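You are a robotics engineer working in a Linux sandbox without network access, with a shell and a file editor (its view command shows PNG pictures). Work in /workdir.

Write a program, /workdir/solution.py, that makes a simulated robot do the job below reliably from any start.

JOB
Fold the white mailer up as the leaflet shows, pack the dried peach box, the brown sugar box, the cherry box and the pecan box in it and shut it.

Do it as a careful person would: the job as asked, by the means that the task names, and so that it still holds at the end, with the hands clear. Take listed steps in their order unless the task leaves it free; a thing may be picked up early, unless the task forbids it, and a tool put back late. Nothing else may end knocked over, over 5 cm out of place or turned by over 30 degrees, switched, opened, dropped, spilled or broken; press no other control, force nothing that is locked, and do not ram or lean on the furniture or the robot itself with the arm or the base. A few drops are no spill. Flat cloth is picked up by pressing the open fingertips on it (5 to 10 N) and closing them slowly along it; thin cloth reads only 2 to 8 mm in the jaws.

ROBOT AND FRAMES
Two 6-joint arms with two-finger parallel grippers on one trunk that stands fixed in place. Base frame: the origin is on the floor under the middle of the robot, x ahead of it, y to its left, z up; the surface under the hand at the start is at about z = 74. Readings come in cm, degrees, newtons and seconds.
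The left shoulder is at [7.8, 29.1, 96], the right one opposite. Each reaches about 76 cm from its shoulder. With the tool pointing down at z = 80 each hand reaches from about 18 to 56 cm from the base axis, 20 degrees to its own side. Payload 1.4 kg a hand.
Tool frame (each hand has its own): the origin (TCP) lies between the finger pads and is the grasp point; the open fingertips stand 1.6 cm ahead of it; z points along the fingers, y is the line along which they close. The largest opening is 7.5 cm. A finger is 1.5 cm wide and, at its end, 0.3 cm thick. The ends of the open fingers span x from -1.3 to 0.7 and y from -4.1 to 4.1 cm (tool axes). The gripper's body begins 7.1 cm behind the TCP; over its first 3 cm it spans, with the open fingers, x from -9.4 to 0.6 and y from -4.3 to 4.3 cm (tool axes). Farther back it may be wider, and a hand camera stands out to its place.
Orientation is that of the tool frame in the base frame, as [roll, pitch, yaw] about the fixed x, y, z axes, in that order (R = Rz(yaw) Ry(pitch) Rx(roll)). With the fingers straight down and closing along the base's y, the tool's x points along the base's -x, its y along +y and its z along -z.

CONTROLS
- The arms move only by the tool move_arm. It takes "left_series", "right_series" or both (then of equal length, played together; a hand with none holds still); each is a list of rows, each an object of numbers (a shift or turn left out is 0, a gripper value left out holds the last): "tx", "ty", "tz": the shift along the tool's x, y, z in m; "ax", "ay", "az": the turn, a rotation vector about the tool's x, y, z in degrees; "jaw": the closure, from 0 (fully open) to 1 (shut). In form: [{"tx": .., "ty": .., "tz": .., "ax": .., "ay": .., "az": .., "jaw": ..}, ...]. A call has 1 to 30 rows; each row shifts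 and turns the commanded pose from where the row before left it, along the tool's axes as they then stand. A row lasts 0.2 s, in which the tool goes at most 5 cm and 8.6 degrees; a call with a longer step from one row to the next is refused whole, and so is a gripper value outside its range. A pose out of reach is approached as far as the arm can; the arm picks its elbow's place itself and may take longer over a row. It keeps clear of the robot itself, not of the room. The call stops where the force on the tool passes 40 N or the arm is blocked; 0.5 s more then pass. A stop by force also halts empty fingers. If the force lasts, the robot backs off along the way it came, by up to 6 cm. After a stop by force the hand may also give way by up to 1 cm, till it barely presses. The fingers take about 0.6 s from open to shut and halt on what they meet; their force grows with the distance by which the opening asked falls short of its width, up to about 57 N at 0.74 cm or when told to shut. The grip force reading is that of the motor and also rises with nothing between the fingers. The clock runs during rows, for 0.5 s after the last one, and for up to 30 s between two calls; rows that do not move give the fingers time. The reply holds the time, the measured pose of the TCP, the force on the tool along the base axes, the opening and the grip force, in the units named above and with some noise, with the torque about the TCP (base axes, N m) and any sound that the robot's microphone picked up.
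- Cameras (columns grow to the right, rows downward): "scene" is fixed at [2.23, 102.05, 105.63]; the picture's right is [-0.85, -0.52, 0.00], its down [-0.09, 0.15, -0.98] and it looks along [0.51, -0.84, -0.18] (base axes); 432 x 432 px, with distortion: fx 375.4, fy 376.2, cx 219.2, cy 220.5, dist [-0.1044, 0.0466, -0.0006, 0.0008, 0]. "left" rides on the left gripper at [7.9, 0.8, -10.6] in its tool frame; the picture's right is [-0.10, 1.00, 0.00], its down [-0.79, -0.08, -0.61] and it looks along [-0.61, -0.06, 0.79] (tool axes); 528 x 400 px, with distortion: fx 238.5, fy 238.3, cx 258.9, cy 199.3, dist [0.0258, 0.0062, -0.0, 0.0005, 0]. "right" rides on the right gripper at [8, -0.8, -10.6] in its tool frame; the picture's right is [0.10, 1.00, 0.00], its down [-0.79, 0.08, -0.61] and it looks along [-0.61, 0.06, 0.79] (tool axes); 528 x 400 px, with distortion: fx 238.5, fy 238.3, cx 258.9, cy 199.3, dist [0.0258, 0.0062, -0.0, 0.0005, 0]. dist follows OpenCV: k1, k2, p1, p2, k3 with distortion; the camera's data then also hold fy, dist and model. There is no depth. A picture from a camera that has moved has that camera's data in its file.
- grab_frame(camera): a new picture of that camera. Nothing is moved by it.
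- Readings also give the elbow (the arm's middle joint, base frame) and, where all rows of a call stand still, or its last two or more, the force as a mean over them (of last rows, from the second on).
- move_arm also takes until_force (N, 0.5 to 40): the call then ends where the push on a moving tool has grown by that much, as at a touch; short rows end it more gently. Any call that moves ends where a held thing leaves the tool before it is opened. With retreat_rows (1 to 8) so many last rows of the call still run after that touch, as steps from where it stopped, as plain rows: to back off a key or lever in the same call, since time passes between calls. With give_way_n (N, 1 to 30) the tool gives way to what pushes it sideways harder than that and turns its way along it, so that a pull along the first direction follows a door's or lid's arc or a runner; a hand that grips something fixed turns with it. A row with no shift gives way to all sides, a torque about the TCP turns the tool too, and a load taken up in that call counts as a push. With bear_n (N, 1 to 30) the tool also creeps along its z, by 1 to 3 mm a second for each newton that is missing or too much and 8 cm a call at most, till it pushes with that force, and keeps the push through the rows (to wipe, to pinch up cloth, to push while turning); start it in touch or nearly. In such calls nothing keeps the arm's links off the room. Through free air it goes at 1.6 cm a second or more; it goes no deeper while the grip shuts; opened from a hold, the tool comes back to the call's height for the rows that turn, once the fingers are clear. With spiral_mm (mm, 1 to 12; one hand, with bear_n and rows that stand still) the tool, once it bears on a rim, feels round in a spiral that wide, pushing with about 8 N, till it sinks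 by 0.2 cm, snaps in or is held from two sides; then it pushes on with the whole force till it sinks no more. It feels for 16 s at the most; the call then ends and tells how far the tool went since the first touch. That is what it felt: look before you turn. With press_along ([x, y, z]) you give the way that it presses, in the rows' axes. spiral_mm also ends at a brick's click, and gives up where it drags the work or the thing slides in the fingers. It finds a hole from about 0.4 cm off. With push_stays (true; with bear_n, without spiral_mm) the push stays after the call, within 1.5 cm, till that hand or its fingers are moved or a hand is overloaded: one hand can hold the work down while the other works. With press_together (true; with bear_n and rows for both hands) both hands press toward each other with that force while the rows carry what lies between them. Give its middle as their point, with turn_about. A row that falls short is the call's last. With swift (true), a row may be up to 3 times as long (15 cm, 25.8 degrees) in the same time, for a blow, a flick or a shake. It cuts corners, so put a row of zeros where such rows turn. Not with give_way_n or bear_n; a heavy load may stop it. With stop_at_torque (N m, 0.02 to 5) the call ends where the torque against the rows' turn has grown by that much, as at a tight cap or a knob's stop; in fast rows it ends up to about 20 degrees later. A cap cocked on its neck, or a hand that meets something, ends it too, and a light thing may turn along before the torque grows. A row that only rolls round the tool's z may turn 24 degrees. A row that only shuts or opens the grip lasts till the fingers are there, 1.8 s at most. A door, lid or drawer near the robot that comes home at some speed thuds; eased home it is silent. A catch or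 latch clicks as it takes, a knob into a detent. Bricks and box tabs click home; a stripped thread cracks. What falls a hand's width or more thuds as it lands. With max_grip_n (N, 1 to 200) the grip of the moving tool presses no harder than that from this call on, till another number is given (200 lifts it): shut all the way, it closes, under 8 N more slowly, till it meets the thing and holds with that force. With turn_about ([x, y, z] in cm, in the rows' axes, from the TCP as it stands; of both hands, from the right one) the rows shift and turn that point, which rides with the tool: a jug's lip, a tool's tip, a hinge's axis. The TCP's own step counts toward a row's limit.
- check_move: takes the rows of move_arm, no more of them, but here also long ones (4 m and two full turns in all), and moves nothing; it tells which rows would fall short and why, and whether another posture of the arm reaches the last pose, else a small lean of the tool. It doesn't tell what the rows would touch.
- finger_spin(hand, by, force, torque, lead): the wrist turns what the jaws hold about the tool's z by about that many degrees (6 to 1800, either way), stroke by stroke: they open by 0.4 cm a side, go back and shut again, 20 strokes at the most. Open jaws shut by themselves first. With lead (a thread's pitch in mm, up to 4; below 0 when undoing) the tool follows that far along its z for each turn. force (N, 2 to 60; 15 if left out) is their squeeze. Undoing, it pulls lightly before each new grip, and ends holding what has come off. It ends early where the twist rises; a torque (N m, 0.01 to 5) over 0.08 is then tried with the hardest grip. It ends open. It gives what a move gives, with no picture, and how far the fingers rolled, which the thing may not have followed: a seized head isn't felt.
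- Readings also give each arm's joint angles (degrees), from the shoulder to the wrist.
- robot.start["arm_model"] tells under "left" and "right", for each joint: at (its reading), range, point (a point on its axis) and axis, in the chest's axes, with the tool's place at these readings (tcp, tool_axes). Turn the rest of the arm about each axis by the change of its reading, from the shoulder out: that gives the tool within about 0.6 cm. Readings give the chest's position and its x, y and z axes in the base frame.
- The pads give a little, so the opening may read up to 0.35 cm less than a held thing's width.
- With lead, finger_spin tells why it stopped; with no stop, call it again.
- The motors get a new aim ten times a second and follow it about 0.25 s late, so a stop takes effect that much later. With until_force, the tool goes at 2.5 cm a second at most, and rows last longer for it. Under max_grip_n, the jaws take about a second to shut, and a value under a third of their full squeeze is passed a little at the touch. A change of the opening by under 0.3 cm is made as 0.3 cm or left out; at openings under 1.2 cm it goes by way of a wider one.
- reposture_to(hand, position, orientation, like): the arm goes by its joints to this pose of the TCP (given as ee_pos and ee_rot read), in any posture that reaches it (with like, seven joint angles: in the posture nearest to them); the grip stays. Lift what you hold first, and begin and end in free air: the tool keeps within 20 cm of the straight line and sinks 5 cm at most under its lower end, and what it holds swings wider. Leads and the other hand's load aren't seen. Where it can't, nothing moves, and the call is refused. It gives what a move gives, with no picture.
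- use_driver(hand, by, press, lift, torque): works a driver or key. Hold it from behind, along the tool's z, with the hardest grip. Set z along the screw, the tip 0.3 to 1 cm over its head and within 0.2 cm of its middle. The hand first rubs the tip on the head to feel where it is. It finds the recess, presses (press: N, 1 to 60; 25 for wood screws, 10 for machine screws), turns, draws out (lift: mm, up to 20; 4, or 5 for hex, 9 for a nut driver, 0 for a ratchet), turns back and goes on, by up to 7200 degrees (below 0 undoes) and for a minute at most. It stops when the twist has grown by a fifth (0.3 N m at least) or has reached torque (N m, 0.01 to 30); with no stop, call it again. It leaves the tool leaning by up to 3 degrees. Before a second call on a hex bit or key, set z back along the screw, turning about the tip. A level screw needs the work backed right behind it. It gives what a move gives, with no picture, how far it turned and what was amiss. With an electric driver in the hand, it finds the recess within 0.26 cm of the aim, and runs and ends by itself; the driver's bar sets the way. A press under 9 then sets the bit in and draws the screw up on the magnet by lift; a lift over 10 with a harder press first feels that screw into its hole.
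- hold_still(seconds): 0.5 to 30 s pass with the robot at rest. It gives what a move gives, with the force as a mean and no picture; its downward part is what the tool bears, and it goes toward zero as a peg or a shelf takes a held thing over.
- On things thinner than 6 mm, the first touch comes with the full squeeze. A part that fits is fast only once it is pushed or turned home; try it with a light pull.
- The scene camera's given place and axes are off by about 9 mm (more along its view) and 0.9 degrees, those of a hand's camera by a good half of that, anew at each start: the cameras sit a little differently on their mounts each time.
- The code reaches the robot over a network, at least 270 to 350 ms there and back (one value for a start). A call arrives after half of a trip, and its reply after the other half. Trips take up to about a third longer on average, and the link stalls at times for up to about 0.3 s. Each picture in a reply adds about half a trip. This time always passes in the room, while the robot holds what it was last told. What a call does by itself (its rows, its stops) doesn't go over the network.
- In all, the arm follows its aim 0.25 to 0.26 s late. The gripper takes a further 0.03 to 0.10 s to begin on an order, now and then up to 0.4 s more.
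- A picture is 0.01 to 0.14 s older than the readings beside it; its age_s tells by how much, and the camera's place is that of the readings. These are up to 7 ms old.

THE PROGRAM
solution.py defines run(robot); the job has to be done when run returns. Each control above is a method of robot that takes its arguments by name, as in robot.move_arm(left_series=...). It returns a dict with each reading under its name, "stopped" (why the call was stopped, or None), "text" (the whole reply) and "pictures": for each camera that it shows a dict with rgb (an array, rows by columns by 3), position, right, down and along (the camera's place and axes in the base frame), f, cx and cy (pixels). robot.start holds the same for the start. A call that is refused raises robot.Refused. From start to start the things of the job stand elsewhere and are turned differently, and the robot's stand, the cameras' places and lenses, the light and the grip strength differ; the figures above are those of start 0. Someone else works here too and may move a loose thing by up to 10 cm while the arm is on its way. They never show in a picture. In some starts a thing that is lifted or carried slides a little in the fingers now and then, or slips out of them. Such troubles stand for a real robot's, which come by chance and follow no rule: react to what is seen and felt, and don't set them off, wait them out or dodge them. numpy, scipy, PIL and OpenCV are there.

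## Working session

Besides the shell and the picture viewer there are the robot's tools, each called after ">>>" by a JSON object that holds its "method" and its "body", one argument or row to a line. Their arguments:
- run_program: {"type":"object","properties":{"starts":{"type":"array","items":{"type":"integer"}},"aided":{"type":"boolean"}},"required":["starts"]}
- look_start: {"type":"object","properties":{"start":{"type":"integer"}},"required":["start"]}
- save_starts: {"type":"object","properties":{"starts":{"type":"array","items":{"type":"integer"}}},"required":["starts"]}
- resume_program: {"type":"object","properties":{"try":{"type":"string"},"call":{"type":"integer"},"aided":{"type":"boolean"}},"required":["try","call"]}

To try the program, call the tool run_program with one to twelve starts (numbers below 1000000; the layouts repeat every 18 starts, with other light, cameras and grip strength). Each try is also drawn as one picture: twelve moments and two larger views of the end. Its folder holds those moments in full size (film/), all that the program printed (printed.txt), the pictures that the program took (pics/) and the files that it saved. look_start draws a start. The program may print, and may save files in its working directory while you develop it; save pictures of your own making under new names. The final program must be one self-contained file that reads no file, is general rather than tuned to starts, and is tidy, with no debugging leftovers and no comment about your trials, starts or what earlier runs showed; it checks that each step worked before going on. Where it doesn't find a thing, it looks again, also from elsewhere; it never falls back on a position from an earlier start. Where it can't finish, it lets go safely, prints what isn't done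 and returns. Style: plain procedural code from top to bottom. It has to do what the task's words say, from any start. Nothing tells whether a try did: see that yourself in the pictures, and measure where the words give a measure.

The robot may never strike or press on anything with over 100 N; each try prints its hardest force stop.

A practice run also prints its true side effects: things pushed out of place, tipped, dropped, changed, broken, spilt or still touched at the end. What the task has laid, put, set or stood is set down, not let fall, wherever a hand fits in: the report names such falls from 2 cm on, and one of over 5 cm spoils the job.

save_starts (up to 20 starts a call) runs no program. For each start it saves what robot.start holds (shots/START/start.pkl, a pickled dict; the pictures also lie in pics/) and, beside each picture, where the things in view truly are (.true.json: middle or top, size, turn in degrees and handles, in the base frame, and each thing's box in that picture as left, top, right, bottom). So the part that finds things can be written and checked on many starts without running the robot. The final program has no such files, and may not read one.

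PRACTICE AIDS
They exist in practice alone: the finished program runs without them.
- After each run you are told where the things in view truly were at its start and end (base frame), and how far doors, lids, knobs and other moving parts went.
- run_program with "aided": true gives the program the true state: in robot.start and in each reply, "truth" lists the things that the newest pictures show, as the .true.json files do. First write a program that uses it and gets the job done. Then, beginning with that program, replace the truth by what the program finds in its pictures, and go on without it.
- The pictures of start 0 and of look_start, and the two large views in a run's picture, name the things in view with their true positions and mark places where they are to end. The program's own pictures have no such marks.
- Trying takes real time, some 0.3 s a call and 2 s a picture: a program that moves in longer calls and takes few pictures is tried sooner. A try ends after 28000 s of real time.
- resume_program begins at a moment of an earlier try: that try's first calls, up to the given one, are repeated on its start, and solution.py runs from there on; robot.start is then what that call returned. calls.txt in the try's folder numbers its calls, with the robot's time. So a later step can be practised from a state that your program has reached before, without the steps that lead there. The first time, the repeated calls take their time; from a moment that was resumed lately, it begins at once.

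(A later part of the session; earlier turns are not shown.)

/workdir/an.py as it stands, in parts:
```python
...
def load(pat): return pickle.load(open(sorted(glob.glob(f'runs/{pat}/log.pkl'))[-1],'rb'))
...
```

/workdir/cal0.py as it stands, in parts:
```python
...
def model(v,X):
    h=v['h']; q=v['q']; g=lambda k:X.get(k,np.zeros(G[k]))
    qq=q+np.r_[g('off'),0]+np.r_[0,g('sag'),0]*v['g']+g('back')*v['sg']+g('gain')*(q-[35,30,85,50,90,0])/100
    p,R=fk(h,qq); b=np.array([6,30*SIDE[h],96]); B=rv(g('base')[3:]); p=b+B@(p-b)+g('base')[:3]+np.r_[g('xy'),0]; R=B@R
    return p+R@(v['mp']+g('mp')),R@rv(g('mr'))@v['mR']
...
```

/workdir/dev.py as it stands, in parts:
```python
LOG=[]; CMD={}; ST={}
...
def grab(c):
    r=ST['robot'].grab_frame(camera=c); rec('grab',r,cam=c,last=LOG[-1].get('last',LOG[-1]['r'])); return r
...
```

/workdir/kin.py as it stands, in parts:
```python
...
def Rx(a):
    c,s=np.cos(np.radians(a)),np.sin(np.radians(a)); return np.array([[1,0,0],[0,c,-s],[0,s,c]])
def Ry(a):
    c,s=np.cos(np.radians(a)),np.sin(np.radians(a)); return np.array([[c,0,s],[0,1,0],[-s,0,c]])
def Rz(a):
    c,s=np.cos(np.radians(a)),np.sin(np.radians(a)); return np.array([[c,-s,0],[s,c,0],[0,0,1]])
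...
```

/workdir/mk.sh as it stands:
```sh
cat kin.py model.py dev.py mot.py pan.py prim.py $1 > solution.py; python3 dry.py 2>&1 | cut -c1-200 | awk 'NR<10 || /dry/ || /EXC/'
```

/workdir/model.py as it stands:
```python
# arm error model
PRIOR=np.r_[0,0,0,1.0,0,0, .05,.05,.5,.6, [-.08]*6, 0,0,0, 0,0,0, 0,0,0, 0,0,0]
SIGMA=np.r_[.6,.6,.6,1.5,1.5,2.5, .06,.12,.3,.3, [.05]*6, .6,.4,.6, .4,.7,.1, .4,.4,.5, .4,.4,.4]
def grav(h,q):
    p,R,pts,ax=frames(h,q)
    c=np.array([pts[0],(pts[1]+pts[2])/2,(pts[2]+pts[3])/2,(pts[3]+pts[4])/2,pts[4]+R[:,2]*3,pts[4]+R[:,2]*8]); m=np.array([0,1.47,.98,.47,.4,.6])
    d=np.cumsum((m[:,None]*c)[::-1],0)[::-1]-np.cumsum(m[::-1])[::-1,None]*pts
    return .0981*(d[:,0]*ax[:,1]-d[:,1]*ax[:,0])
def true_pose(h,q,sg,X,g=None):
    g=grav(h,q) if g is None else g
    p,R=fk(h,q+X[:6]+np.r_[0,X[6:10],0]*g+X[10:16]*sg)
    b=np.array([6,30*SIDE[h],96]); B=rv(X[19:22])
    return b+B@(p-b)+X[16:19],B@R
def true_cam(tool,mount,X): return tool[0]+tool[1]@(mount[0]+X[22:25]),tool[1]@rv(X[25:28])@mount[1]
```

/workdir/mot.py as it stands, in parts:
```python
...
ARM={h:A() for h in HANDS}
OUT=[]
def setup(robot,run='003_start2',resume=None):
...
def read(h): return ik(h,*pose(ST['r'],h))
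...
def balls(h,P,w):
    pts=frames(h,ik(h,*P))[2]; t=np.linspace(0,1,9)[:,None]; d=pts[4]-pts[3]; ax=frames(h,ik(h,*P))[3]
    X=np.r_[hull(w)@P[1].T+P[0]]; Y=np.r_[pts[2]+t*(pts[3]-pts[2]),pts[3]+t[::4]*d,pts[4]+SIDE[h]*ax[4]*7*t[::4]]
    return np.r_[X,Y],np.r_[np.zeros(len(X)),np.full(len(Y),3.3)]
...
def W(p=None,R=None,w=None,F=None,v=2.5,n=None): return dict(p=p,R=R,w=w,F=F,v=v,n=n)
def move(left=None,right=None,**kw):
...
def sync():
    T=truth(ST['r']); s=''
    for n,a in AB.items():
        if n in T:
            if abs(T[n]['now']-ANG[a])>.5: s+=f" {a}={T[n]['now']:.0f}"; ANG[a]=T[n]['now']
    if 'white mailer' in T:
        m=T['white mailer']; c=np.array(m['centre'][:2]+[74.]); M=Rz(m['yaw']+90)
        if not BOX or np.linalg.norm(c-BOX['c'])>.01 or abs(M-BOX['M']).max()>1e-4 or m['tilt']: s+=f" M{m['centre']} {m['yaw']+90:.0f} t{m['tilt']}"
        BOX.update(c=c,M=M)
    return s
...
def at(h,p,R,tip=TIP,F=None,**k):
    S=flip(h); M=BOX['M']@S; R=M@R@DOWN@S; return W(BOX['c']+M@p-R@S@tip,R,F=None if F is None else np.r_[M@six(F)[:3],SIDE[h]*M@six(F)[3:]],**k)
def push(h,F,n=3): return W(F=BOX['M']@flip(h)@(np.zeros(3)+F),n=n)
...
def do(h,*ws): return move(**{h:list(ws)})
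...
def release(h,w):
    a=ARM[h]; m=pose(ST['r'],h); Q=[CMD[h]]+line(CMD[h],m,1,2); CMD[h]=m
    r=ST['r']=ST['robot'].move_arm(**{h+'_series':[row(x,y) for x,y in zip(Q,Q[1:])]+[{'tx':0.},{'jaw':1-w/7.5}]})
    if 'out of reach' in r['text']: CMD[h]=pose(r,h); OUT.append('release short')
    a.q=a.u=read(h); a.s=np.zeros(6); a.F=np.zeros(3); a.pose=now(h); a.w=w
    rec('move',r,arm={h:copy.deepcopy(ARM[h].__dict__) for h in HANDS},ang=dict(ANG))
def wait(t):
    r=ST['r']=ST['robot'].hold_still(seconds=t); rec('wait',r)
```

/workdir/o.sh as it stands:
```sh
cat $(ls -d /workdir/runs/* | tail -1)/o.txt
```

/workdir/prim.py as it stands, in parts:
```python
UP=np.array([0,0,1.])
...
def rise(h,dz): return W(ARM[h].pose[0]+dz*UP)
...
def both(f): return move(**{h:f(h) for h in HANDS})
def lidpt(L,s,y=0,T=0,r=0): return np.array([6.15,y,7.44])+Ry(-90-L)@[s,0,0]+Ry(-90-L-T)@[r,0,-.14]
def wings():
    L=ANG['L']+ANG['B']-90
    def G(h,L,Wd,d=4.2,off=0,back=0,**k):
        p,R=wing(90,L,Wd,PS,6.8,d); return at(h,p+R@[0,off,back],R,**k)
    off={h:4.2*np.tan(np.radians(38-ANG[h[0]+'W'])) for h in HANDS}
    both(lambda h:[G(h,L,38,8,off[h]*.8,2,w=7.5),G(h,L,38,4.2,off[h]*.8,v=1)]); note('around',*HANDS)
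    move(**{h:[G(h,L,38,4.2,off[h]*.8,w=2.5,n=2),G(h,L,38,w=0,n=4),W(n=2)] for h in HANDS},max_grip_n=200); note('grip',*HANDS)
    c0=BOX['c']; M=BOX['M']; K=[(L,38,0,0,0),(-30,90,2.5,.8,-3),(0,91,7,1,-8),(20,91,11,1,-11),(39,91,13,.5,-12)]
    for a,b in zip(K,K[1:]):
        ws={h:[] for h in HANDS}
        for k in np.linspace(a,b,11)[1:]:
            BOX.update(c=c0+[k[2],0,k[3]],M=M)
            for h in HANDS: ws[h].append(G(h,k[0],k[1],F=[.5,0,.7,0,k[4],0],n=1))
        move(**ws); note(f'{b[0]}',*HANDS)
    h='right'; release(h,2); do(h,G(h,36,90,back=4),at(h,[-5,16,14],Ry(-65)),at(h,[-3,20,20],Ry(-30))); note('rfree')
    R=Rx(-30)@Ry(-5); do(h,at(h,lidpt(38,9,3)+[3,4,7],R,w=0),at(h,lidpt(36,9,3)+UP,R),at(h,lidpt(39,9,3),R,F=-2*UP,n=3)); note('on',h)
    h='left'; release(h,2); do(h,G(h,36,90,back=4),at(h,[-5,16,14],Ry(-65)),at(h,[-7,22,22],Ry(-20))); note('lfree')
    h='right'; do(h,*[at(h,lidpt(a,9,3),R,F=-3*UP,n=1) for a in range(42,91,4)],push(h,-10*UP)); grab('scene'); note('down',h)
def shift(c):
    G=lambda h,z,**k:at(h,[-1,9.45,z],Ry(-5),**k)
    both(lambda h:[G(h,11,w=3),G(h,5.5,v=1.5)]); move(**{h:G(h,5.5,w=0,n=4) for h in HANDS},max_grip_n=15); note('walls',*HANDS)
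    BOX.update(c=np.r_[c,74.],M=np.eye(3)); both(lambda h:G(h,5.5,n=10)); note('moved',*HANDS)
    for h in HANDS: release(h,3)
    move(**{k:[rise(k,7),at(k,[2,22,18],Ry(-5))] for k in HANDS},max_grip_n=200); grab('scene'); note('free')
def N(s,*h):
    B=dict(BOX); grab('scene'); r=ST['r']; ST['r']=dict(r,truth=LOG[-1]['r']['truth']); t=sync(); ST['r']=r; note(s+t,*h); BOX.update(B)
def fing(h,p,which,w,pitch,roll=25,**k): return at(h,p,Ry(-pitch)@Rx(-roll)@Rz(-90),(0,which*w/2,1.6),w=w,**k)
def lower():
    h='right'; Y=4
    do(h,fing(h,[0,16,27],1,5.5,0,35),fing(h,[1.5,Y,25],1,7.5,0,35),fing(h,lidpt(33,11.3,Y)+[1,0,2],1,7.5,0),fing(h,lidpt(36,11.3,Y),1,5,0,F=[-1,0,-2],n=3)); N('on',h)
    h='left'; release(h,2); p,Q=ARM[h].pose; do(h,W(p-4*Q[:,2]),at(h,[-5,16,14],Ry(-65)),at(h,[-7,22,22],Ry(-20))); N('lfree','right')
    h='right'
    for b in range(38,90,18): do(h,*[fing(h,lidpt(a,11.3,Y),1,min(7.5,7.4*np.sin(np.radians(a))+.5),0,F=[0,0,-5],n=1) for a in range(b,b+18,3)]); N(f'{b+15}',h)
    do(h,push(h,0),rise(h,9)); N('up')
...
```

>>> {"method": "resume_program", "body": {
  "try": "068_start2",
  "call": 202,
  "aided": true
}}

```text
start 2: the program ran to its end; ended at 575 s after 21 calls; force stops 0; side effects: gift flap is still touched; picture: runs/071_start2/film.png
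truly, at the start (base frame, cm): white mailer middle [39.0, 1.5, 74.1], turned -98.0 degrees; dried peach box middle [56.1, 38.4, 75.2], turned -106.0 degrees; white mailer inside top [39.4, 1.5, 74.3], turned -98.0 degrees; brown sugar box middle [49.1, -33.2, 75.2], turned 78.0 degrees; cherry box middle [35.1, 34.0, 75.0], turned 117.0 degrees; pecan box middle [29.1, -28.4, 75.0], turned 1.0 degrees; white mailer left front ear middle [31.1, 15.0, 74.1], turned to -0.0 degrees (shut 90.0, open 0.0); white mailer right front ear middle [27.8, -9.3, 74.1], turned to -0.0 degrees (shut 90.0, open 0.0); white mailer left outer wall middle [40.9, 14.9, 74.1], turned to 0.0 degrees (shut 90.0, open 0.0); white mailer left wall top middle [41.4, 18.8, 74.1], turned to 0.0 degrees (shut 90.0, open 0.0); white mailer front wall middle [29.4, 2.8, 74.1], turned to 0.0 degrees (shut 90.0, open 0.0); white mailer left inner wall middle [41.9, 22.7, 74.1], turned to 0.0 degrees (shut 90.0, open 0.0); white mailer right outer wall middle [37.2, -11.9, 74.1], turned to -0.0 degrees (shut 90.0, open 0.0); white mailer right wall top middle [36.7, -15.8, 74.1], turned to 0.0 degrees (shut 90.0, open 0.0); white mailer right inner wall middle [36.2, -19.7, 74.1], turned to 0.0 degrees (shut 90.0, open 0.0); white mailer left back ear middle [50.3, 12.4, 74.1], turned to 0.0 degrees (shut 90.0, open 0.0)
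truly, at the end (base frame, cm): white mailer middle [44.6, 1.7, 74.9], turned -90.0 degrees; dried peach box middle [43.4, 5.4, 76.1], turned -179.0 degrees; brown sugar box middle [43.5, -1.9, 76.2], turned 0.0 degrees; cherry box middle [43.1, 5.2, 78.4], turned 180.0 degrees; pecan box middle [42.9, -1.5, 78.3], turned 1.0 degrees; white mailer tuck flap middle [35.1, 1.7, 87.5], turned to 13.7 degrees (shut 90.0, open 0.0); white mailer lid middle [44.0, 1.7, 85.0], turned to 61.3 degrees (shut 90.0, open 0.0); white mailer front wall middle [38.0, 1.7, 77.7], turned to 90.1 degrees (shut 90.0, open 0.0); white mailer right lid wing middle [43.0, -7.1, 82.4], turned to 88.7 degrees (shut 90.0, open 0.0); white mailer right wall top middle [43.6, -7.8, 82.2], turned to 81.2 degrees (shut 90.0, open 0.0); white mailer right front ear middle [40.7, -7.8, 78.0], turned to 89.6 degrees (shut 90.0, open 0.0); white mailer left lid wing middle [43.0, 10.4, 82.4], turned to 88.7 degrees (shut 90.0, open 0.0); white mailer right inner wall middle [44.0, -7.5, 78.7], turned to 98.2 degrees (shut 90.0, open 0.0); white mailer left wall top middle [43.7, 11.2, 82.2], turned to 82.0 degrees (shut 90.0, open 0.0); white mailer right outer wall middle [44.1, -8.2, 78.6], turned to 89.7 degrees (shut 90.0, open 0.0); white mailer left front ear middle [40.8, 11.2, 78.0], turned to 89.6 degrees (shut 90.0, open 0.0)
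truly, parts that move: white mailer left front ear turns from 90 (shut) to 0 (open) degrees: -0 at the start, -0 to 89.6 on the way, 89.6 at the end; white mailer right front ear turns from 90 (shut) to 0 (open) degrees: -0 at the start, -0 to 89.6 on the way, 89.6 at the end; white mailer left outer wall turns from 90 (shut) to 0 (open) degrees: 0 at the start, 0 to 89.7 on the way, 89.7 at the end; white mailer left wall top turns from 90 (shut) to 0 (open) degrees: 0 at the start, 0 to 82 on the way, 82 at the end; white mailer front wall turns from 90 (shut) to 0 (open) degrees: 0 at the start, 0 to 90.1 on the way, 90.1 at the end; white mailer left inner wall turns from 90 (shut) to 0 (open) degrees: 0 at the start, 0 to 0 on the way, 0 at the end; white mailer right outer wall turns from 90 (shut) to 0 (open) degrees: -0 at the start, -0 to 89.7 on the way, 89.7 at the end; white mailer right wall top turns from 90 (shut) to 0 (open) degrees: 0 at the start, 0 to 81.2 on the way, 81.2 at the end
```

```bash
cd /workdir && sh o.sh
```

```text
205 on rW=88 r(-3.2 2.7 17.7) e(-0.1 -0.2 0.6) F(-1 -0 -4) w5.0 
208 lfree L=36 lW=88 r(-3.6 2.7 17.5) e(-0.4 -0.2 0.4) F(-1 0 -2) w5.0 
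left the tool
212 grip L=39 T=-3 rW=88 r(-3.8 0.9 17.4) e(-0.7 -0.1 -1.2) F(-2 1 3) w0.2 
214 (38, 20) L=43 T=10 r(-4.5 1.0 16.5) e(-1.2 0.1 -1.7) F(-1 0 3) w0.2 
216 (36, 36) L=47 T=19 r(-4.5 0.8 15.6) e(-1.2 -0.2 -2.3) F(1 1 5) w0.2 
218 (35, 50) T=32 r(-4.0 0.7 15.3) e(-0.8 -0.2 -2.2) F(1 1 8) w0.2 
220 waited r(-4.0 0.8 15.6) e(-0.7 -0.2 -2.0) F(1 1 6) w0.2 
222 (55, 30) L=57 T=19 lW=89 r(-6.6 0.7 13.9) e(-0.4 -0.2 -0.7) F(1 0 4) w0.2 
EXC 223 Stop('None ["right hand out of reach, approached as far as the arm can: row 3 (row 3: the arm would meet the robot\'s body; short by 0.3 cm and 0.0 degrees)"]') main:456>flap:452>do:210>move:163>send:187
```

```bash
cd /workdir && cat > e21.py <<'E'
def crease():
    h='right'; o='left'
    P=lambda a,f,r=4.6,**k:fing(h,np.array([-6.15,1,7.6])+Ry(-a)@[-r,0,0],0,0,5+a*.35,F=Ry(-a)@[0,0,-f],**k)
    move(left=[fing(o,[3.5,5,19],0,0,0),fing(o,[3.5,3,10],0,0,0)],right=[fing(h,[-9.5,1,19],0,0,5)])
    do(o,fing(o,[3.5,3,7.8],0,0,0,F=-10*UP,n=6)); N('hold',o)
    do(h,P(-8,1,v=1.5)); N('on',h)
    for b in range(0,75,25): do(h,*[P(a,4,n=1) for a in range(b+5,b+26,5)]); N(f'{b+25}',h)
    wait(3)
    do(h,*[P(a,0,n=1) for a in range(65,20,-10)],P(20,0,9)); do(o,push(o,0),rise(o,4)); N('free')
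def main(robot):
    setup(robot,resume=('070',215)); ST['r']=dict(ST['r'],truth=LOG[-1]['r']['truth']); OUT.append(sync()); crease()
E
sh mk.sh e21.py
```

```text
dry ok 231
```

>>> {"method": "resume_program", "body": {
  "try": "070_start2",
  "call": 215,
  "aided": true
}}

```text
start 2: the program ran to its end; ended at 584 s after 15 calls; force stops 0; side effects: none; picture: runs/072_start2/film.png
truly, at the start (base frame, cm): white mailer middle [39.0, 1.5, 74.1], turned -98.0 degrees; dried peach box middle [56.1, 38.4, 75.2], turned -106.0 degrees; white mailer inside top [39.4, 1.5, 74.3], turned -98.0 degrees; brown sugar box middle [49.1, -33.2, 75.2], turned 78.0 degrees; cherry box middle [35.1, 34.0, 75.0], turned 117.0 degrees; pecan box middle [29.1, -28.4, 75.0], turned 1.0 degrees; white mailer left front ear middle [31.1, 15.0, 74.1], turned to -0.0 degrees (shut 90.0, open 0.0); white mailer right front ear middle [27.8, -9.3, 74.1], turned to -0.0 degrees (shut 90.0, open 0.0); white mailer left outer wall middle [40.9, 14.9, 74.1], turned to 0.0 degrees (shut 90.0, open 0.0); white mailer left wall top middle [41.4, 18.8, 74.1], turned to 0.0 degrees (shut 90.0, open 0.0); white mailer front wall middle [29.4, 2.8, 74.1], turned to 0.0 degrees (shut 90.0, open 0.0); white mailer left inner wall middle [41.9, 22.7, 74.1], turned to 0.0 degrees (shut 90.0, open 0.0); white mailer right outer wall middle [37.2, -11.9, 74.1], turned to -0.0 degrees (shut 90.0, open 0.0); white mailer right wall top middle [36.7, -15.8, 74.1], turned to 0.0 degrees (shut 90.0, open 0.0); white mailer right inner wall middle [36.2, -19.7, 74.1], turned to 0.0 degrees (shut 90.0, open 0.0); white mailer left back ear middle [50.3, 12.4, 74.1],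 turned to 0.0 degrees (shut 90.0, open 0.0)
truly, at the end (base frame, cm): white mailer middle [46.4, 1.7, 74.1], turned -88.0 degrees; cherry box middle [45.3, 5.1, 77.7], turned -179.0 degrees; pecan box middle [45.3, -1.6, 77.7], turned 2.0 degrees; white mailer lid middle [46.7, 1.7, 83.3], turned to 71.0 degrees (shut 90.0, open 0.0); white mailer left wall top middle [46.2, 11.2, 81.5], turned to 82.0 degrees (shut 90.0, open 0.0); white mailer left lid wing middle [45.7, 10.4, 80.7], turned to 88.9 degrees (shut 90.0, open 0.0); white mailer tuck flap middle [37.9, 1.4, 84.3], turned to 31.9 degrees (shut 90.0, open 0.0); white mailer back wall middle [52.5, 1.8, 77.8], turned to 91.0 degrees (shut 90.0, open 0.0); white mailer left outer wall middle [46.2, 11.5, 77.8], turned to 89.7 degrees (shut 90.0, open 0.0); white mailer front wall middle [40.4, 1.5, 77.8], turned to 91.0 degrees (shut 90.0, open 0.0); white mailer left front ear middle [42.9, 11.1, 77.6], turned to 89.6 degrees (shut 90.0, open 0.0); white mailer right lid wing middle [46.1, -7.1, 80.7], turned to 88.9 degrees (shut 90.0, open 0.0); white mailer right front ear middle [43.4, -7.9, 77.6], turned to 89.6 degrees (shut 90.0, open 0.0); mailer leaflet middle [73.3, 32.4, 87.3], turned -88.0 degrees
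truly, parts that move: white mailer left front ear turns from 90 (shut) to 0 (open) degrees: -0 at the start, -0 to 89.6 on the way, 89.6 at the end; white mailer right front ear turns from 90 (shut) to 0 (open) degrees: -0 at the start, -0 to 89.6 on the way, 89.6 at the end; white mailer left outer wall turns from 90 (shut) to 0 (open) degrees: 0 at the start, 0 to 89.7 on the way, 89.7 at the end; white mailer left wall top turns from 90 (shut) to 0 (open) degrees: 0 at the start, 0 to 82 on the way, 82 at the end; white mailer front wall turns from 90 (shut) to 0 (open) degrees: 0 at the start, 0 to 91.1 on the way, 91 at the end; white mailer left inner wall turns from 90 (shut) to 0 (open) degrees: 0 at the start, 0 to 0 on the way, 0 at the end; white mailer right outer wall turns from 90 (shut) to 0 (open) degrees: -0 at the start, -0 to 89.7 on the way, 89.7 at the end; white mailer right wall top turns from 90 (shut) to 0 (open) degrees: 0 at the start, 0 to 81.2 on the way, 81.2 at the end
```

```bash
cd /workdir && sh o.sh
```

```text
 L=66 T=-10
218 hold L=88 l(3.2 3.2 7.8) e(-0.3 0.2 0.0) F(0 -0 -10) 
220 on T=-0 r(-11.6 1.5 8.1) e(-0.9 0.5 -0.1) F(1 -0 -1) 
222 25 F=91 L=88 T=29 r(-11.1 1.7 5.5) e(-0.8 0.6 -0.1) F(3 -1 -6) 
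224 50 L=87 T=51 r(-10.0 1.9 3.9) e(-0.9 0.8 -0.1) F(6 -2 -6) T=50 
226 75 L=86 T=59 r(-7.9 1.7 3.5) e(-0.6 0.7 0.3) F(12 -5 -13) T=58 
230 free L=71 T=32 
```

```bash
cd /workdir && cat >> e21.py <<'E'
def tuck():
    h='right'; o='left'
    P=lambda L,T,f,r=4.6,**k:fing(h,lidpt(L,12,1.5,T,r),0,0,np.interp(L+T,(90,160),(5,40)),F=Ry(90-L-T)@[0,0,-f],**k)
    move(left=[fing(o,[8,0,12],0,0,0),fing(o,[7.8,0,5,],0,0,0),fing(o,[7,0,5],0,0,0,n=3)],right=[P(68,20,0)]); N('block',o)
    K=[(68,20,0),(80,32,1),(87,38,2),(86,58,3),(83,72,4),(79,82,4),(70,93,4),(60,101,4),(51,108,4),(53,116,4),(65,107,3)]
    for a,b in zip(K,K[1:]):
        do(h,*[P(*k,n=1) for k in np.linspace(a,b,5)[1:]]); N(f'{b}',h)
    do(h,fing(h,[-8,1.5,9.5],0,0,40,F=0,n=4)); N('off',h)
    do(h,fing(h,[-7,1.5,16],0,0,10),fing(h,[-3.5,1.5,14],0,0,5),fing(h,[-4.5,1.5,7.7],0,0,5,F=-8*UP,v=1)); N('press',h)
    both(lambda k:[push(k,0),rise(k,8)]); wait(10); N('free')
def main(robot):
    setup(robot,resume=('072',230)); ST['r']=dict(ST['r'],truth=LOG[-1]['r']['truth']); OUT.append(sync()); tuck()
E
sh mk.sh e21.py
```

```text
ARMS 255 8 15 1.0
ARMS 257 2 7 1.3
dry ok 260
```

>>> {"method": "resume_program", "body": {
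  "try": "072_start2",
  "call": 230,
  "aided": true
}}

```text
start 2: the program ran to its end; ended at 613 s after 25 calls; force stops 0; side effects: gift lid is still touched; gift flap is still touched; picture: runs/073_start2/film.png
truly, at the start (base frame, cm): white mailer middle [39.0, 1.5, 74.1], turned -98.0 degrees; dried peach box middle [56.1, 38.4, 75.2], turned -106.0 degrees; white mailer inside top [39.4, 1.5, 74.3], turned -98.0 degrees; brown sugar box middle [49.1, -33.2, 75.2], turned 78.0 degrees; cherry box middle [35.1, 34.0, 75.0], turned 117.0 degrees; pecan box middle [29.1, -28.4, 75.0], turned 1.0 degrees; white mailer left front ear middle [31.1, 15.0, 74.1], turned to -0.0 degrees (shut 90.0, open 0.0); white mailer right front ear middle [27.8, -9.3, 74.1], turned to -0.0 degrees (shut 90.0, open 0.0); white mailer left outer wall middle [40.9, 14.9, 74.1], turned to 0.0 degrees (shut 90.0, open 0.0); white mailer left wall top middle [41.4, 18.8, 74.1], turned to 0.0 degrees (shut 90.0, open 0.0); white mailer front wall middle [29.4, 2.8, 74.1], turned to 0.0 degrees (shut 90.0, open 0.0); white mailer left inner wall middle [41.9, 22.7, 74.1], turned to 0.0 degrees (shut 90.0, open 0.0); white mailer right outer wall middle [37.2, -11.9, 74.1], turned to -0.0 degrees (shut 90.0, open 0.0); white mailer right wall top middle [36.7, -15.8, 74.1], turned to 0.0 degrees (shut 90.0, open 0.0); white mailer right inner wall middle [36.2, -19.7, 74.1], turned to 0.0 degrees (shut 90.0, open 0.0); white mailer left back ear middle [50.3, 12.4, 74.1], turned to 0.0 degrees (shut 90.0, open 0.0)
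truly, at the end (base frame, cm): white mailer middle [48.1, 1.1, 74.2], turned -89.0 degrees; dried peach box middle [46.9, 4.8, 75.5], turned -178.0 degrees; white mailer inside top [48.5, 1.1, 74.3], turned -89.0 degrees; brown sugar box middle [47.2, -2.5, 75.5], turned 0.0 degrees; cherry box middle [46.9, 4.6, 77.8], turned -179.0 degrees; pecan box middle [46.8, -2.2, 77.8], turned 1.0 degrees; white mailer tuck flap middle [42.1, 1.0, 88.8], turned to 49.1 degrees (shut 90.0, open 0.0); white mailer lid middle [49.8, 1.1, 85.4], turned to 50.2 degrees (shut 90.0, open 0.0); white mailer back wall middle [54.3, 1.3, 77.8], turned to 88.9 degrees (shut 90.0, open 0.0); white mailer left lid wing middle [47.8, 9.9, 83.3], turned to 88.4 degrees (shut 90.0, open 0.0); white mailer left wall top middle [47.8, 10.6, 81.5], turned to 82.1 degrees (shut 90.0, open 0.0); white mailer right lid wing middle [48.2, -7.7, 83.3], turned to 88.4 degrees (shut 90.0, open 0.0); white mailer left inner wall middle [47.8, 10.2, 78.0], turned to 97.3 degrees (shut 90.0, open 0.0); white mailer front wall middle [42.0, 1.0, 77.8], turned to 90.6 degrees (shut 90.0, open 0.0); white mailer left outer wall middle [47.8, 11.0, 77.8], turned to 89.7 degrees (shut 90.0, open 0.0); white mailer right inner wall middle [48.3, -8.0, 78.0], turned to 98.2 degrees (shut 90.0, open 0.0)
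truly, parts that move: white mailer left front ear turns from 90 (shut) to 0 (open) degrees: -0 at the start, -0 to 89.6 on the way, 89.6 at the end; white mailer right front ear turns from 90 (shut) to 0 (open) degrees: -0 at the start, -0 to -0 on the way, -0 at the end; white mailer left outer wall turns from 90 (shut) to 0 (open) degrees: 0 at the start, 0 to 89.7 on the way, 89.7 at the end; white mailer left wall top turns from 90 (shut) to 0 (open) degrees: 0 at the start, 0 to 82.1 on the way, 82.1 at the end; white mailer front wall turns from 90 (shut) to 0 (open) degrees: 0 at the start, 0 to 91.1 on the way, 90.6 at the end; white mailer left inner wall turns from 90 (shut) to 0 (open) degrees: 0 at the start, 0 to 97.3 on the way, 97.3 at the end; white mailer right outer wall turns from 90 (shut) to 0 (open) degrees: -0 at the start, -0 to -0 on the way, -0 at the end; white mailer right wall top turns from 90 (shut) to 0 (open) degrees: 0 at the start, 0 to 81.2 on the way, 81.2 at the end
```

```bash
cd /workdir && sh o.sh
```

```text
 L=71 T=32
232 block L=80 M[46.5, 1.6, 74.1] 1 t0 l(4.8 0.2 7.8) e(-0.3 0.6 2.8) F(3 -4 -9) 
234 (80, 32, 1) M[46.5, 1.6, 74.1] 1 t0 r(-12.8 3.0 7.4) e(-0.9 1.0 -0.5) F(2 -1 -1) 
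236 (87, 38, 2) L=82 M[46.5, 1.6, 74.1] 1 t0 r(-12.1 3.0 4.9) e(-0.5 1.0 -0.7) F(1 -1 -1) 
238 (86, 58, 3) B=90 L=84 T=40 M[46.5, 1.6, 74.1] 1 t0 r(-11.2 3.2 3.6) e(-0.6 1.1 -1.0) F(2 -0 0) 
240 (83, 72, 4) B=89 M[47.7, 1.2, 74.1] 1 t0 r(-11.1 3.1 3.8) e(-0.2 1.4 -0.9) F(2 -1 1) M[47.6, 1.2, 74.1] 1 t0 
242 (79, 82, 4) L=83 M[47.7, 1.2, 74.3] 1 t1 r(-10.8 3.2 4.3) e(-0.4 1.6 -1.0) F(3 -1 1) M[47.7, 1.2, 74.3] 1 t1 
244 (70, 93, 4) L=82 T=41 M[47.7, 1.2, 74.8] 1 t6 r(-10.2 3.1 6.1) e(-0.5 1.5 -1.1) F(5 -2 -3) M[47.7, 1.2, 74.8] 1 t6 
246 (60, 101, 4) L=79 T=43 M[47.8, 1.2, 75.2] 1 t10 r(-9.5 3.1 8.1) e(-0.5 1.5 -1.0) F(5 -2 -3) M[47.8, 1.2, 75.2] 1 t10 
248 (51, 108, 4) L=74 T=48 M[47.9, 1.2, 75.5] 1 t12 r(-8.8 3.1 9.6) e(-0.5 1.5 -1.1) F(6 -2 -4) M[47.9, 1.2, 75.5] 1 t12 
250 (53, 116, 4) L=74 T=57 M[47.9, 1.2, 75.6] 1 t13 r(-8.1 3.2 8.9) e(-0.4 1.5 -1.2) F(5 -2 -2) M[47.9, 1.2, 75.6] 1 t13 
252 (65, 107, 3) T=42 M[47.9, 1.2, 75.2] 1 t10 r(-8.4 2.3 8.0) e(0.3 0.7 -0.0) F(4 -2 -3) M[47.9, 1.2, 75.2] 1 t10 
254 off L=72 T=26 M[47.7, 1.2, 74.1] 1 t0 r(-11.3 1.6 9.5) e(-0.2 0.1 -0.1) F(2 -1 -2) 
EXC 255 Stop("None ['right hand out of reach, approached as far as the arm can: row 8 (row 8: the arm would meet the other arm; short by 0.5 cm and 1.0 degrees)']") main:466>tuck:463>do:210>move:163>send:187
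```

```bash
cd /workdir && python3 - <<'E'
s=open('e21.py').read(); s=s[:s.index('def main')]
s+='''
def tuck():
    h='right'; o='left'; Y=0
    E=lambda L,T,f,t=1.8,**k:at(h,lidpt(L,12,Y,T,6.67),Ry(-20)@Rx(-25)@Rz(-90),(0,.23+.28*t,1.6-t),w=0,F=[f,0,0],**k)
    move(left=[fing(o,[9,0,13],0,0,0),fing(o,[8.3,0,5,],0,0,0),fing(o,[7.2,0,5],0,0,0,n=3)],right=[fing(h,[-15,0,9],0,0,20),E(71,30,0,v=1)]); N('block',o,h)
    K=[(71,30,0),(64,55,6),(58,80,7),(53,100,8),(48,118,9)]
    for a,b in zip(K,K[1:]):
        move(right=[E(*k,n=1) for k in np.linspace(a,b,7)[1:]],left=push(o,[-b[2],0,0],6)); N(f'{b}',h,o)
    wait(10)
    move(right=[E(*k,n=1) for k in np.linspace(K[-1],(50,50,0),10)],left=push(o,0,7)); N('back',h,o)
    P=lambda L,T,f,w=6,r=4.2,**k:fing(h,lidpt(L,12,Y,T,r),-1,w,38,F=Ry(90-L-T)@[0,0,-f],**k)
    do(h,fing(h,[-14,0,15],0,0,30),P(50,35,0)); N('ready',h)
    K=[(50,35,0),(50,65,0),(50,90,7),(50,115,11),(58,115,11,4.5),(68,107,9,4.5)]
    K=[(k+(6,))[:4] for k in K]
    for a,b in zip(K,K[1:]):
        move(right=[P(*k,n=1) for k in np.linspace(a,b,7)[1:]],left=push(o,[-b[2],0,0],6)); N(f'{b}',h,o)
    move(right=[P(68,100,0,6,n=4),fing(h,[-9,0,12],-1,7.5,38)],left=push(o,0,4)); N('off',h)
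def main(robot):
    setup(robot,resume=('072',230)); BOX.update(c=np.array([46.4,1.7,74]),M=Rz(2)); tuck()
'''
open('e21.py','w').write(s)
E
sh mk.sh e21.py
```

```text
REACH 231 left [53.54  3.23 88.15] [ 26.57  71.75  -3.48  82.01  68.16 -59.26]
REACH 231 left [55.37  2.69 88.45] [ 26.22  72.07 -18.4   81.73  68.14 -59.36]
REACH 231 left [55.2   2.68 86.45] [ 26.31  74.07 -12.5   79.7   68.16 -59.27]
REACH 231 left [55.02  2.68 84.45] [ 26.4   76.12  -7.19  77.62  68.18 -59.18]
REACH 231 left [54.85  2.67 82.45] [ 26.49  78.22  -2.5   75.48  68.19 -59.09]
ARMS 235 5 6 1.2
ARMS 237 5 6 0.2
ARMS 239 5 6 0.1
ARMS 242 1 11 0.2
dry ok 258
```

>>> {"method": "resume_program", "body": {
  "try": "072_start2",
  "call": 230,
  "aided": true
}}

```text
start 2: the program ran to its end; ended at 584 s after 0 calls; force stops 0; side effects: none; picture: runs/074_start2/film.png
truly, at the start (base frame, cm): white mailer middle [39.0, 1.5, 74.1], turned -98.0 degrees; dried peach box middle [56.1, 38.4, 75.2], turned -106.0 degrees; white mailer inside top [39.4, 1.5, 74.3], turned -98.0 degrees; brown sugar box middle [49.1, -33.2, 75.2], turned 78.0 degrees; cherry box middle [35.1, 34.0, 75.0], turned 117.0 degrees; pecan box middle [29.1, -28.4, 75.0], turned 1.0 degrees; white mailer left front ear middle [31.1, 15.0, 74.1], turned to -0.0 degrees (shut 90.0, open 0.0); white mailer right front ear middle [27.8, -9.3, 74.1], turned to -0.0 degrees (shut 90.0, open 0.0); white mailer left outer wall middle [40.9, 14.9, 74.1], turned to 0.0 degrees (shut 90.0, open 0.0); white mailer left wall top middle [41.4, 18.8, 74.1], turned to 0.0 degrees (shut 90.0, open 0.0); white mailer front wall middle [29.4, 2.8, 74.1], turned to 0.0 degrees (shut 90.0, open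 0.0); white mailer left inner wall middle [41.9, 22.7, 74.1], turned to 0.0 degrees (shut 90.0, open 0.0); white mailer right outer wall middle [37.2, -11.9, 74.1], turned to -0.0 degrees (shut 90.0, open 0.0); white mailer right wall top middle [36.7, -15.8, 74.1], turned to 0.0 degrees (shut 90.0, open 0.0); white mailer right inner wall middle [36.2, -19.7, 74.1], turned to 0.0 degrees (shut 90.0, open 0.0); white mailer left back ear middle [50.3, 12.4, 74.1], turned to 0.0 degrees (shut 90.0, open 0.0)
truly, at the end (base frame, cm): white mailer middle [46.4, 1.7, 74.1], turned -88.0 degrees; cherry box middle [45.3, 5.1, 77.7], turned -179.0 degrees; pecan box middle [45.3, -1.6, 77.7], turned 2.0 degrees; white mailer lid middle [46.7, 1.7, 83.3], turned to 71.0 degrees (shut 90.0, open 0.0); white mailer left wall top middle [46.2, 11.2, 81.5], turned to 82.0 degrees (shut 90.0, open 0.0); white mailer left lid wing middle [45.7, 10.4, 80.7], turned to 88.9 degrees (shut 90.0, open 0.0); white mailer tuck flap middle [37.9, 1.4, 84.3], turned to 31.9 degrees (shut 90.0, open 0.0); white mailer back wall middle [52.5, 1.8, 77.8], turned to 91.0 degrees (shut 90.0, open 0.0); white mailer left inner wall middle [46.2, 10.8, 77.9], turned to 97.3 degrees (shut 90.0, open 0.0); white mailer left outer wall middle [46.2, 11.5, 77.8], turned to 89.7 degrees (shut 90.0, open 0.0); white mailer front wall middle [40.4, 1.5, 77.8], turned to 91.0 degrees (shut 90.0, open 0.0); white mailer right front ear middle [43.4, -7.9, 77.6], turned to 89.6 degrees (shut 90.0, open 0.0); mailer leaflet middle [73.3, 32.4, 87.3], turned -88.0 degrees
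truly, parts that move: white mailer left front ear turns from 90 (shut) to 0 (open) degrees: -0 at the start, -0 to -0 on the way, -0 at the end; white mailer right front ear turns from 90 (shut) to 0 (open) degrees: -0 at the start, -0 to 89.6 on the way, 89.6 at the end; white mailer left outer wall turns from 90 (shut) to 0 (open) degrees: 0 at the start, 0 to 89.7 on the way, 89.7 at the end; white mailer left wall top turns from 90 (shut) to 0 (open) degrees: 0 at the start, 0 to 82 on the way, 82 at the end; white mailer front wall turns from 90 (shut) to 0 (open) degrees: 0 at the start, 0 to 91 on the way, 91 at the end; white mailer left inner wall turns from 90 (shut) to 0 (open) degrees: 0 at the start, 0 to 97.3 on the way, 97.3 at the end; white mailer right outer wall turns from 90 (shut) to 0 (open) degrees: -0 at the start, -0 to -0 on the way, -0 at the end; white mailer right wall top turns from 90 (shut) to 0 (open) degrees: 0 at the start, 0 to 0 on the way, 0 at the end
REACH 231 left [53.54  3.23 88.15] [ 26.57  71.75  -3.48  82.01  68.16 -59.26]
```

```bash
cd /workdir && sh o.sh
```

```text
EXC 230 AssertionError() main:471>tuck:457>move:161
```

```bash
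cd /workdir && python3 - <<'E'
import pickle
L=pickle.load(open('runs/072_start2/log.pkl','rb'))
t=L[230]['r']['truth']; t=t if isinstance(t,list) else t['things']
print([x['name'] for x in t]); print(t[0]); print(t[5])
E
```

```text
['pecan box', 'white mailer lid', 'white mailer left wall top', 'white mailer left lid wing', 'white mailer tuck flap', 'white mailer left outer wall', 'white mailer front wall', 'white mailer left front ear', 'white mailer right lid wing', 'white mailer right wall top', 'white mailer right front ear', 'white mailer right outer wall', 'mailer leaflet']
{'name': 'pecan box', 'centre': [45.3, -1.6, 77.7], 'size': [6.8, 4.6, 2.1], 'yaw': 2.0, 'tilt': 0, 'foot_top_z': [76.7, 78.8]}
{'name': 'white mailer left outer wall', 'centre': [46.2, 11.5, 77.8], 'moves': 'turns', 'axis': [1.0, 0.03, 0.0], 'pivot': [46.2, 11.5, 74.1], 'now': 89.7, 'shut_open': [90.0, 0.0]}
```

```bash
cd /workdir && python3 - <<'E'
s=open('mot.py').read()
s=s.replace("    if 'white mailer' in T:\n","""    if 'white mailer' not in T and 'left outer wall' in T:
        m=T['left outer wall']; y=np.degrees(np.arctan2(m['axis'][1],m['axis'][0])); T['white mailer']=dict(centre=[round(float(v),1) for v in m['pivot']-Rz(y)@[0,9.83,0]],yaw=y-90,tilt=round(57*m['axis'][2]))
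    if 'white mailer' in T:
""")
open('mot.py','w').write(s)
s=open('prim.py').read(); s=s[:s.index('def lower')]
s=s[:s.index("    R=Rx(-30)@Ry(-5); do(h,at(h,lidpt(38")]+s[s.index('def shift'):]
s+='''def fix():
    grab('scene'); r=ST['r']; ST['r']=dict(r,truth=LOG[-1]['r']['truth']); OUT.append(f'{len(LOG)-1} fix'+sync()); ST['r']=dict(r,truth=[])
'''
open('prim.py','w').write(s)
E
cat > e21.py <<'E'
def lower():
    h='right'; Y=3
    do(h,fing(h,[0,16,27],1,5.5,0,35),fing(h,[1.5,Y,25],1,7.5,0,35),fing(h,lidpt(33,11.3,Y)+[1,0,2],1,7.5,0),fing(h,lidpt(36,11.3,Y),1,5,0,F=[-1,0,-2],n=3)); N('on',h)
    o='left'; release(o,2); p,Q=ARM[o].pose; do(o,W(p-4*Q[:,2]),at(o,[-5,16,14],Ry(-65)),at(o,[-7,26,22],Ry(-20))); N('lfree','right')
    c=BOX['c']; ws=[]
    for t in np.linspace(0,1,12):
        BOX.update(c=c+t*([37,0,74]-c)); a=38+12*t; ws.append(fing(h,lidpt(a,11.3,Y),1,7.4*np.sin(np.radians(a))+.7,0,F=[-1,0,-4],n=1))
    do(h,*ws); N('pulled',h)
    do(h,*[fing(h,lidpt(a,11.3,Y),1,7.5,0,F=[0,0,-5],n=1) for a in range(53,78,4)]); N('down',h)
    do(h,push(h,0),rise(h,9)); fix()
def crease():
    h='right'; o='left'
    P=lambda a,f,r=5.3,**k:fing(h,np.array([-6.15,0,7.6])+Ry(-a)@[-r,0,0],0,0,5+a*.3,35,F=Ry(-a)@[0,0,-f],**k)
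    move(left=[fing(o,[3.5,14,19],0,0,0,35),fing(o,[3.5,2,11],0,0,0,35)],right=[fing(h,[-10.5,1,19],0,0,5,35)])
    do(o,fing(o,[3.5,1,7.8],0,0,0,35,F=-12*UP,n=6)); N('hold',o)
    do(h,P(-8,3,v=1.5)); N('on',h)
    for b in range(0,50,25): do(h,*[P(a,6,n=1) for a in range(b+5,b+26,5)]); N(f'{b+25}',h)
    wait(3)
    do(h,*[P(a,0,n=1) for a in range(45,10,-10)],P(0,0,9)); do(o,push(o,0),rise(o,4)); fix()
def tuck():
    h='right'; o='left'; Y=-.5
    E=lambda L,T,f,t=1.8,**k:at(h,lidpt(L,12,Y,T,6.67),Ry(-20)@Rx(-35)@Rz(-90),(0,.23+.28*t,1.6-t),w=0,F=[f,0,0],**k)
    move(left=[fing(o,[9,Y,13],0,0,0,35),fing(o,[8.3,Y,5,],0,0,0,35),fing(o,[7.3,Y,5],0,0,0,35,n=3)],right=[fing(h,[-15,Y,9],0,0,20,35),E(69,27,0,v=1)]); N('block',o,h)
    K=[(69,27,0),(64,55,6),(58,80,7),(53,100,8),(48,118,9)]
    for a,b in zip(K,K[1:]):
        move(right=[E(*k,n=1) for k in np.linspace(a,b,7)[1:]],left=push(o,[-b[2],0,0],6)); N(f'{b}',h,o)
    wait(10)
    move(right=[E(*k,n=1) for k in np.linspace(K[-1],(50,50,0),10)],left=push(o,0,7)); N('back',h,o)
    P=lambda L,T,f,w=6,r=4.2,**k:fing(h,lidpt(L,12,Y,T,r),-1,w,38,35,F=Ry(90-L-T)@[0,0,-f],**k)
    do(h,fing(h,[-14,0,15],0,0,30,35),P(50,35,0)); N('ready',h)
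    K=[(50,35,0),(50,65,0),(50,90,7),(50,115,11),(58,115,11,4.5),(68,107,9,4.5)]
    K=[(k+(6,))[:4] for k in K]
    for a,b in zip(K,K[1:]):
        move(right=[P(*k,n=1) for k in np.linspace(a,b,7)[1:]],left=push(o,[-b[2],0,0],6)); N(f'{b}',h,o)
    move(right=[P(68,100,0,6,n=4),fing(h,[-9,0,12],-1,7.5,38,35)],left=push(o,0,4)); N('off',h)
def main(robot):
    setup(robot,resume=('068',202)); sync(); lower(); crease(); tuck()
E
sh mk.sh e21.py
```

```text
SLAB 225 right [20.08 -0.47 83.71] 0.7907616306583676
SLAB 228 right [20.73  0.06 84.48] 0.9045965465343384
SLAB 228 right [20.72  0.23 85.01] 0.7611034981866354
SLAB 228 right [20.63  0.38 85.51] 0.4723477540226525
SLAB 228 right [21.28  0.8  84.81] 0.7273181138290645
SLAB 228 right [22.18  1.   84.86] 1.5866329667488137
ARMS 234 5 6 0.1
ARMS 236 0 6 0.1
ARMS 239 0 11 0.1
dry ok 255
```

```bash
cd /workdir && sed -i 's/\[37,0,74\]/[40,0,74]/' e21.py && cat > t5.py <<'E'
exec(''.join(open(f).read() for f in 'kin.py model.py dev.py mot.py pan.py prim.py'.split()))
from scipy.spatial.distance import cdist
BOX.update(c=np.r_[40,0,74.],M=np.eye(3))
for rl,rr,pr in ((35,35,20),(25,25,20),(35,35,28),(45,35,20),(35,45,20)):
    a=fing('left',[7.3,-.5,5],0,0,0,rl); b=fing('right',[-3.6,-.5,7.3],0,0,pr,rr)
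    A=balls('left',(a['p'],a['R']),0); B=balls('right',(b['p'],b['R']),0); D=cdist(A[0],B[0])-A[1][:,None]-B[1]; i,j=np.unravel_index(D.argmin(),D.shape)
    print(rl,rr,pr,D.min().round(1),i-len(D),j-len(D),A[0][i]-BOX['c'],B[0][j]-BOX['c'])
E
python3 t5.py; sh mk.sh e21.py
```

```text
35 35 20 5.2 -1263 -1282 [ 3.   -1.62 15.43] [-2.15 -2.47 15.88]
25 25 20 3.4 -9 -1 [ 0.7   7.5  32.34] [-5.9   1.22 28.24]
35 35 28 6.1 -2003 -2002 [ 3.   -3.67 16.86] [-2.68 -4.52 14.73]
45 35 20 5.4 -2003 -1282 [ 3.   -1.56 17.23] [-2.15 -2.47 15.88]
35 45 20 5.2 -2003 -1282 [ 3.   -3.67 16.86] [-1.93 -3.74 15.28]
ARMS 234 5 6 0.2
ARMS 236 4 6 0.1
ARMS 239 0 11 0.1
ARMS 245 5 6 0.3
ARMS 247 5 6 0.1
ARMS 249 5 6 0.2
ARMS 251 3 6 0.2
ARMS 253 0 7 0.3
dry ok 255
```

>>> {"method": "resume_program", "body": {
  "try": "068_start2",
  "call": 202,
  "aided": true
}}

```text
start 2: the program ran to its end; ended at 627 s after 52 calls; force stops 0; side effects: gift lid is still touched; gift flap is still touched; picture: runs/075_start2/film.png
truly, at the start (base frame, cm): white mailer middle [39.0, 1.5, 74.1], turned -98.0 degrees; dried peach box middle [56.1, 38.4, 75.2], turned -106.0 degrees; white mailer inside top [39.4, 1.5, 74.3], turned -98.0 degrees; brown sugar box middle [49.1, -33.2, 75.2], turned 78.0 degrees; cherry box middle [35.1, 34.0, 75.0], turned 117.0 degrees; pecan box middle [29.1, -28.4, 75.0], turned 1.0 degrees; white mailer left front ear middle [31.1, 15.0, 74.1], turned to -0.0 degrees (shut 90.0, open 0.0); white mailer right front ear middle [27.8, -9.3, 74.1], turned to -0.0 degrees (shut 90.0, open 0.0); white mailer left outer wall middle [40.9, 14.9, 74.1], turned to 0.0 degrees (shut 90.0, open 0.0); white mailer left wall top middle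 [41.4, 18.8, 74.1], turned to 0.0 degrees (shut 90.0, open 0.0); white mailer front wall middle [29.4, 2.8, 74.1], turned to 0.0 degrees (shut 90.0, open 0.0); white mailer left inner wall middle [41.9, 22.7, 74.1], turned to 0.0 degrees (shut 90.0, open 0.0); white mailer right outer wall middle [37.2, -11.9, 74.1], turned to -0.0 degrees (shut 90.0, open 0.0); white mailer right wall top middle [36.7, -15.8, 74.1], turned to 0.0 degrees (shut 90.0, open 0.0); white mailer right inner wall middle [36.2, -19.7, 74.1], turned to 0.0 degrees (shut 90.0, open 0.0); white mailer left back ear middle [50.3, 12.4, 74.1], turned to 0.0 degrees (shut 90.0, open 0.0)
truly, at the end (base frame, cm): white mailer middle [38.9, -0.7, 74.1], turned -87.0 degrees; dried peach box middle [37.8, 3.1, 75.5], turned -177.0 degrees; white mailer inside top [39.3, -0.6, 74.3], turned -87.0 degrees; cherry box middle [37.8, 2.9, 77.7], turned -178.0 degrees; pecan box middle [37.5, -4.2, 77.7], turned 3.0 degrees; white mailer back wall middle [45.1, -0.4, 77.8], turned to 88.8 degrees (shut 90.0, open 0.0); white mailer tuck flap middle [40.6, -0.6, 91.9], turned to 106.5 degrees (shut 90.0, open 0.0); white mailer lid middle [44.4, -0.4, 87.4], turned to 8.9 degrees (shut 90.0, open 0.0); white mailer front wall middle [32.8, -1.0, 77.8], turned to 90.6 degrees (shut 90.0, open 0.0); white mailer left back ear middle [41.9, 9.0, 77.7], turned to 89.6 degrees (shut 90.0, open 0.0); white mailer right inner wall middle [39.3, -9.8, 77.9], turned to 96.5 degrees (shut 90.0, open 0.0); white mailer right wall top middle [39.3, -10.2, 81.5], turned to 82.9 degrees (shut 90.0, open 0.0); white mailer left wall top middle [38.4, 8.8, 81.5], turned to 83.4 degrees (shut 90.0, open 0.0); white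 mailer right lid wing middle [42.9, -11.0, 87.1], turned to 48.0 degrees (shut 90.0, open 0.0); white mailer left lid wing middle [41.8, 10.0, 87.1], turned to 49.4 degrees (shut 90.0, open 0.0); white mailer left inner wall middle [38.4, 8.5, 77.9], turned to 96.0 degrees (shut 90.0, open 0.0)
truly, parts that move: white mailer left front ear turns from 90 (shut) to 0 (open) degrees: -0 at the start, -0 to 89.6 on the way, 89.6 at the end; white mailer right front ear turns from 90 (shut) to 0 (open) degrees: -0 at the start, -0 to 89.6 on the way, 89.6 at the end; white mailer left outer wall turns from 90 (shut) to 0 (open) degrees: 0 at the start, 0 to 89.7 on the way, 89.7 at the end; white mailer left wall top turns from 90 (shut) to 0 (open) degrees: 0 at the start, 0 to 83.4 on the way, 83.4 at the end; white mailer front wall turns from 90 (shut) to 0 (open) degrees: 0 at the start, 0 to 91.2 on the way, 90.6 at the end; white mailer left inner wall turns from 90 (shut) to 0 (open) degrees: 0 at the start, 0 to 96 on the way, 96 at the end; white mailer right outer wall turns from 90 (shut) to 0 (open) degrees: -0 at the start, -0 to 89.7 on the way, 89.7 at the end; white mailer right wall top turns from 90 (shut) to 0 (open) degrees: 0 at the start, 0 to 82.9 on the way, 82.9 at the end
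```

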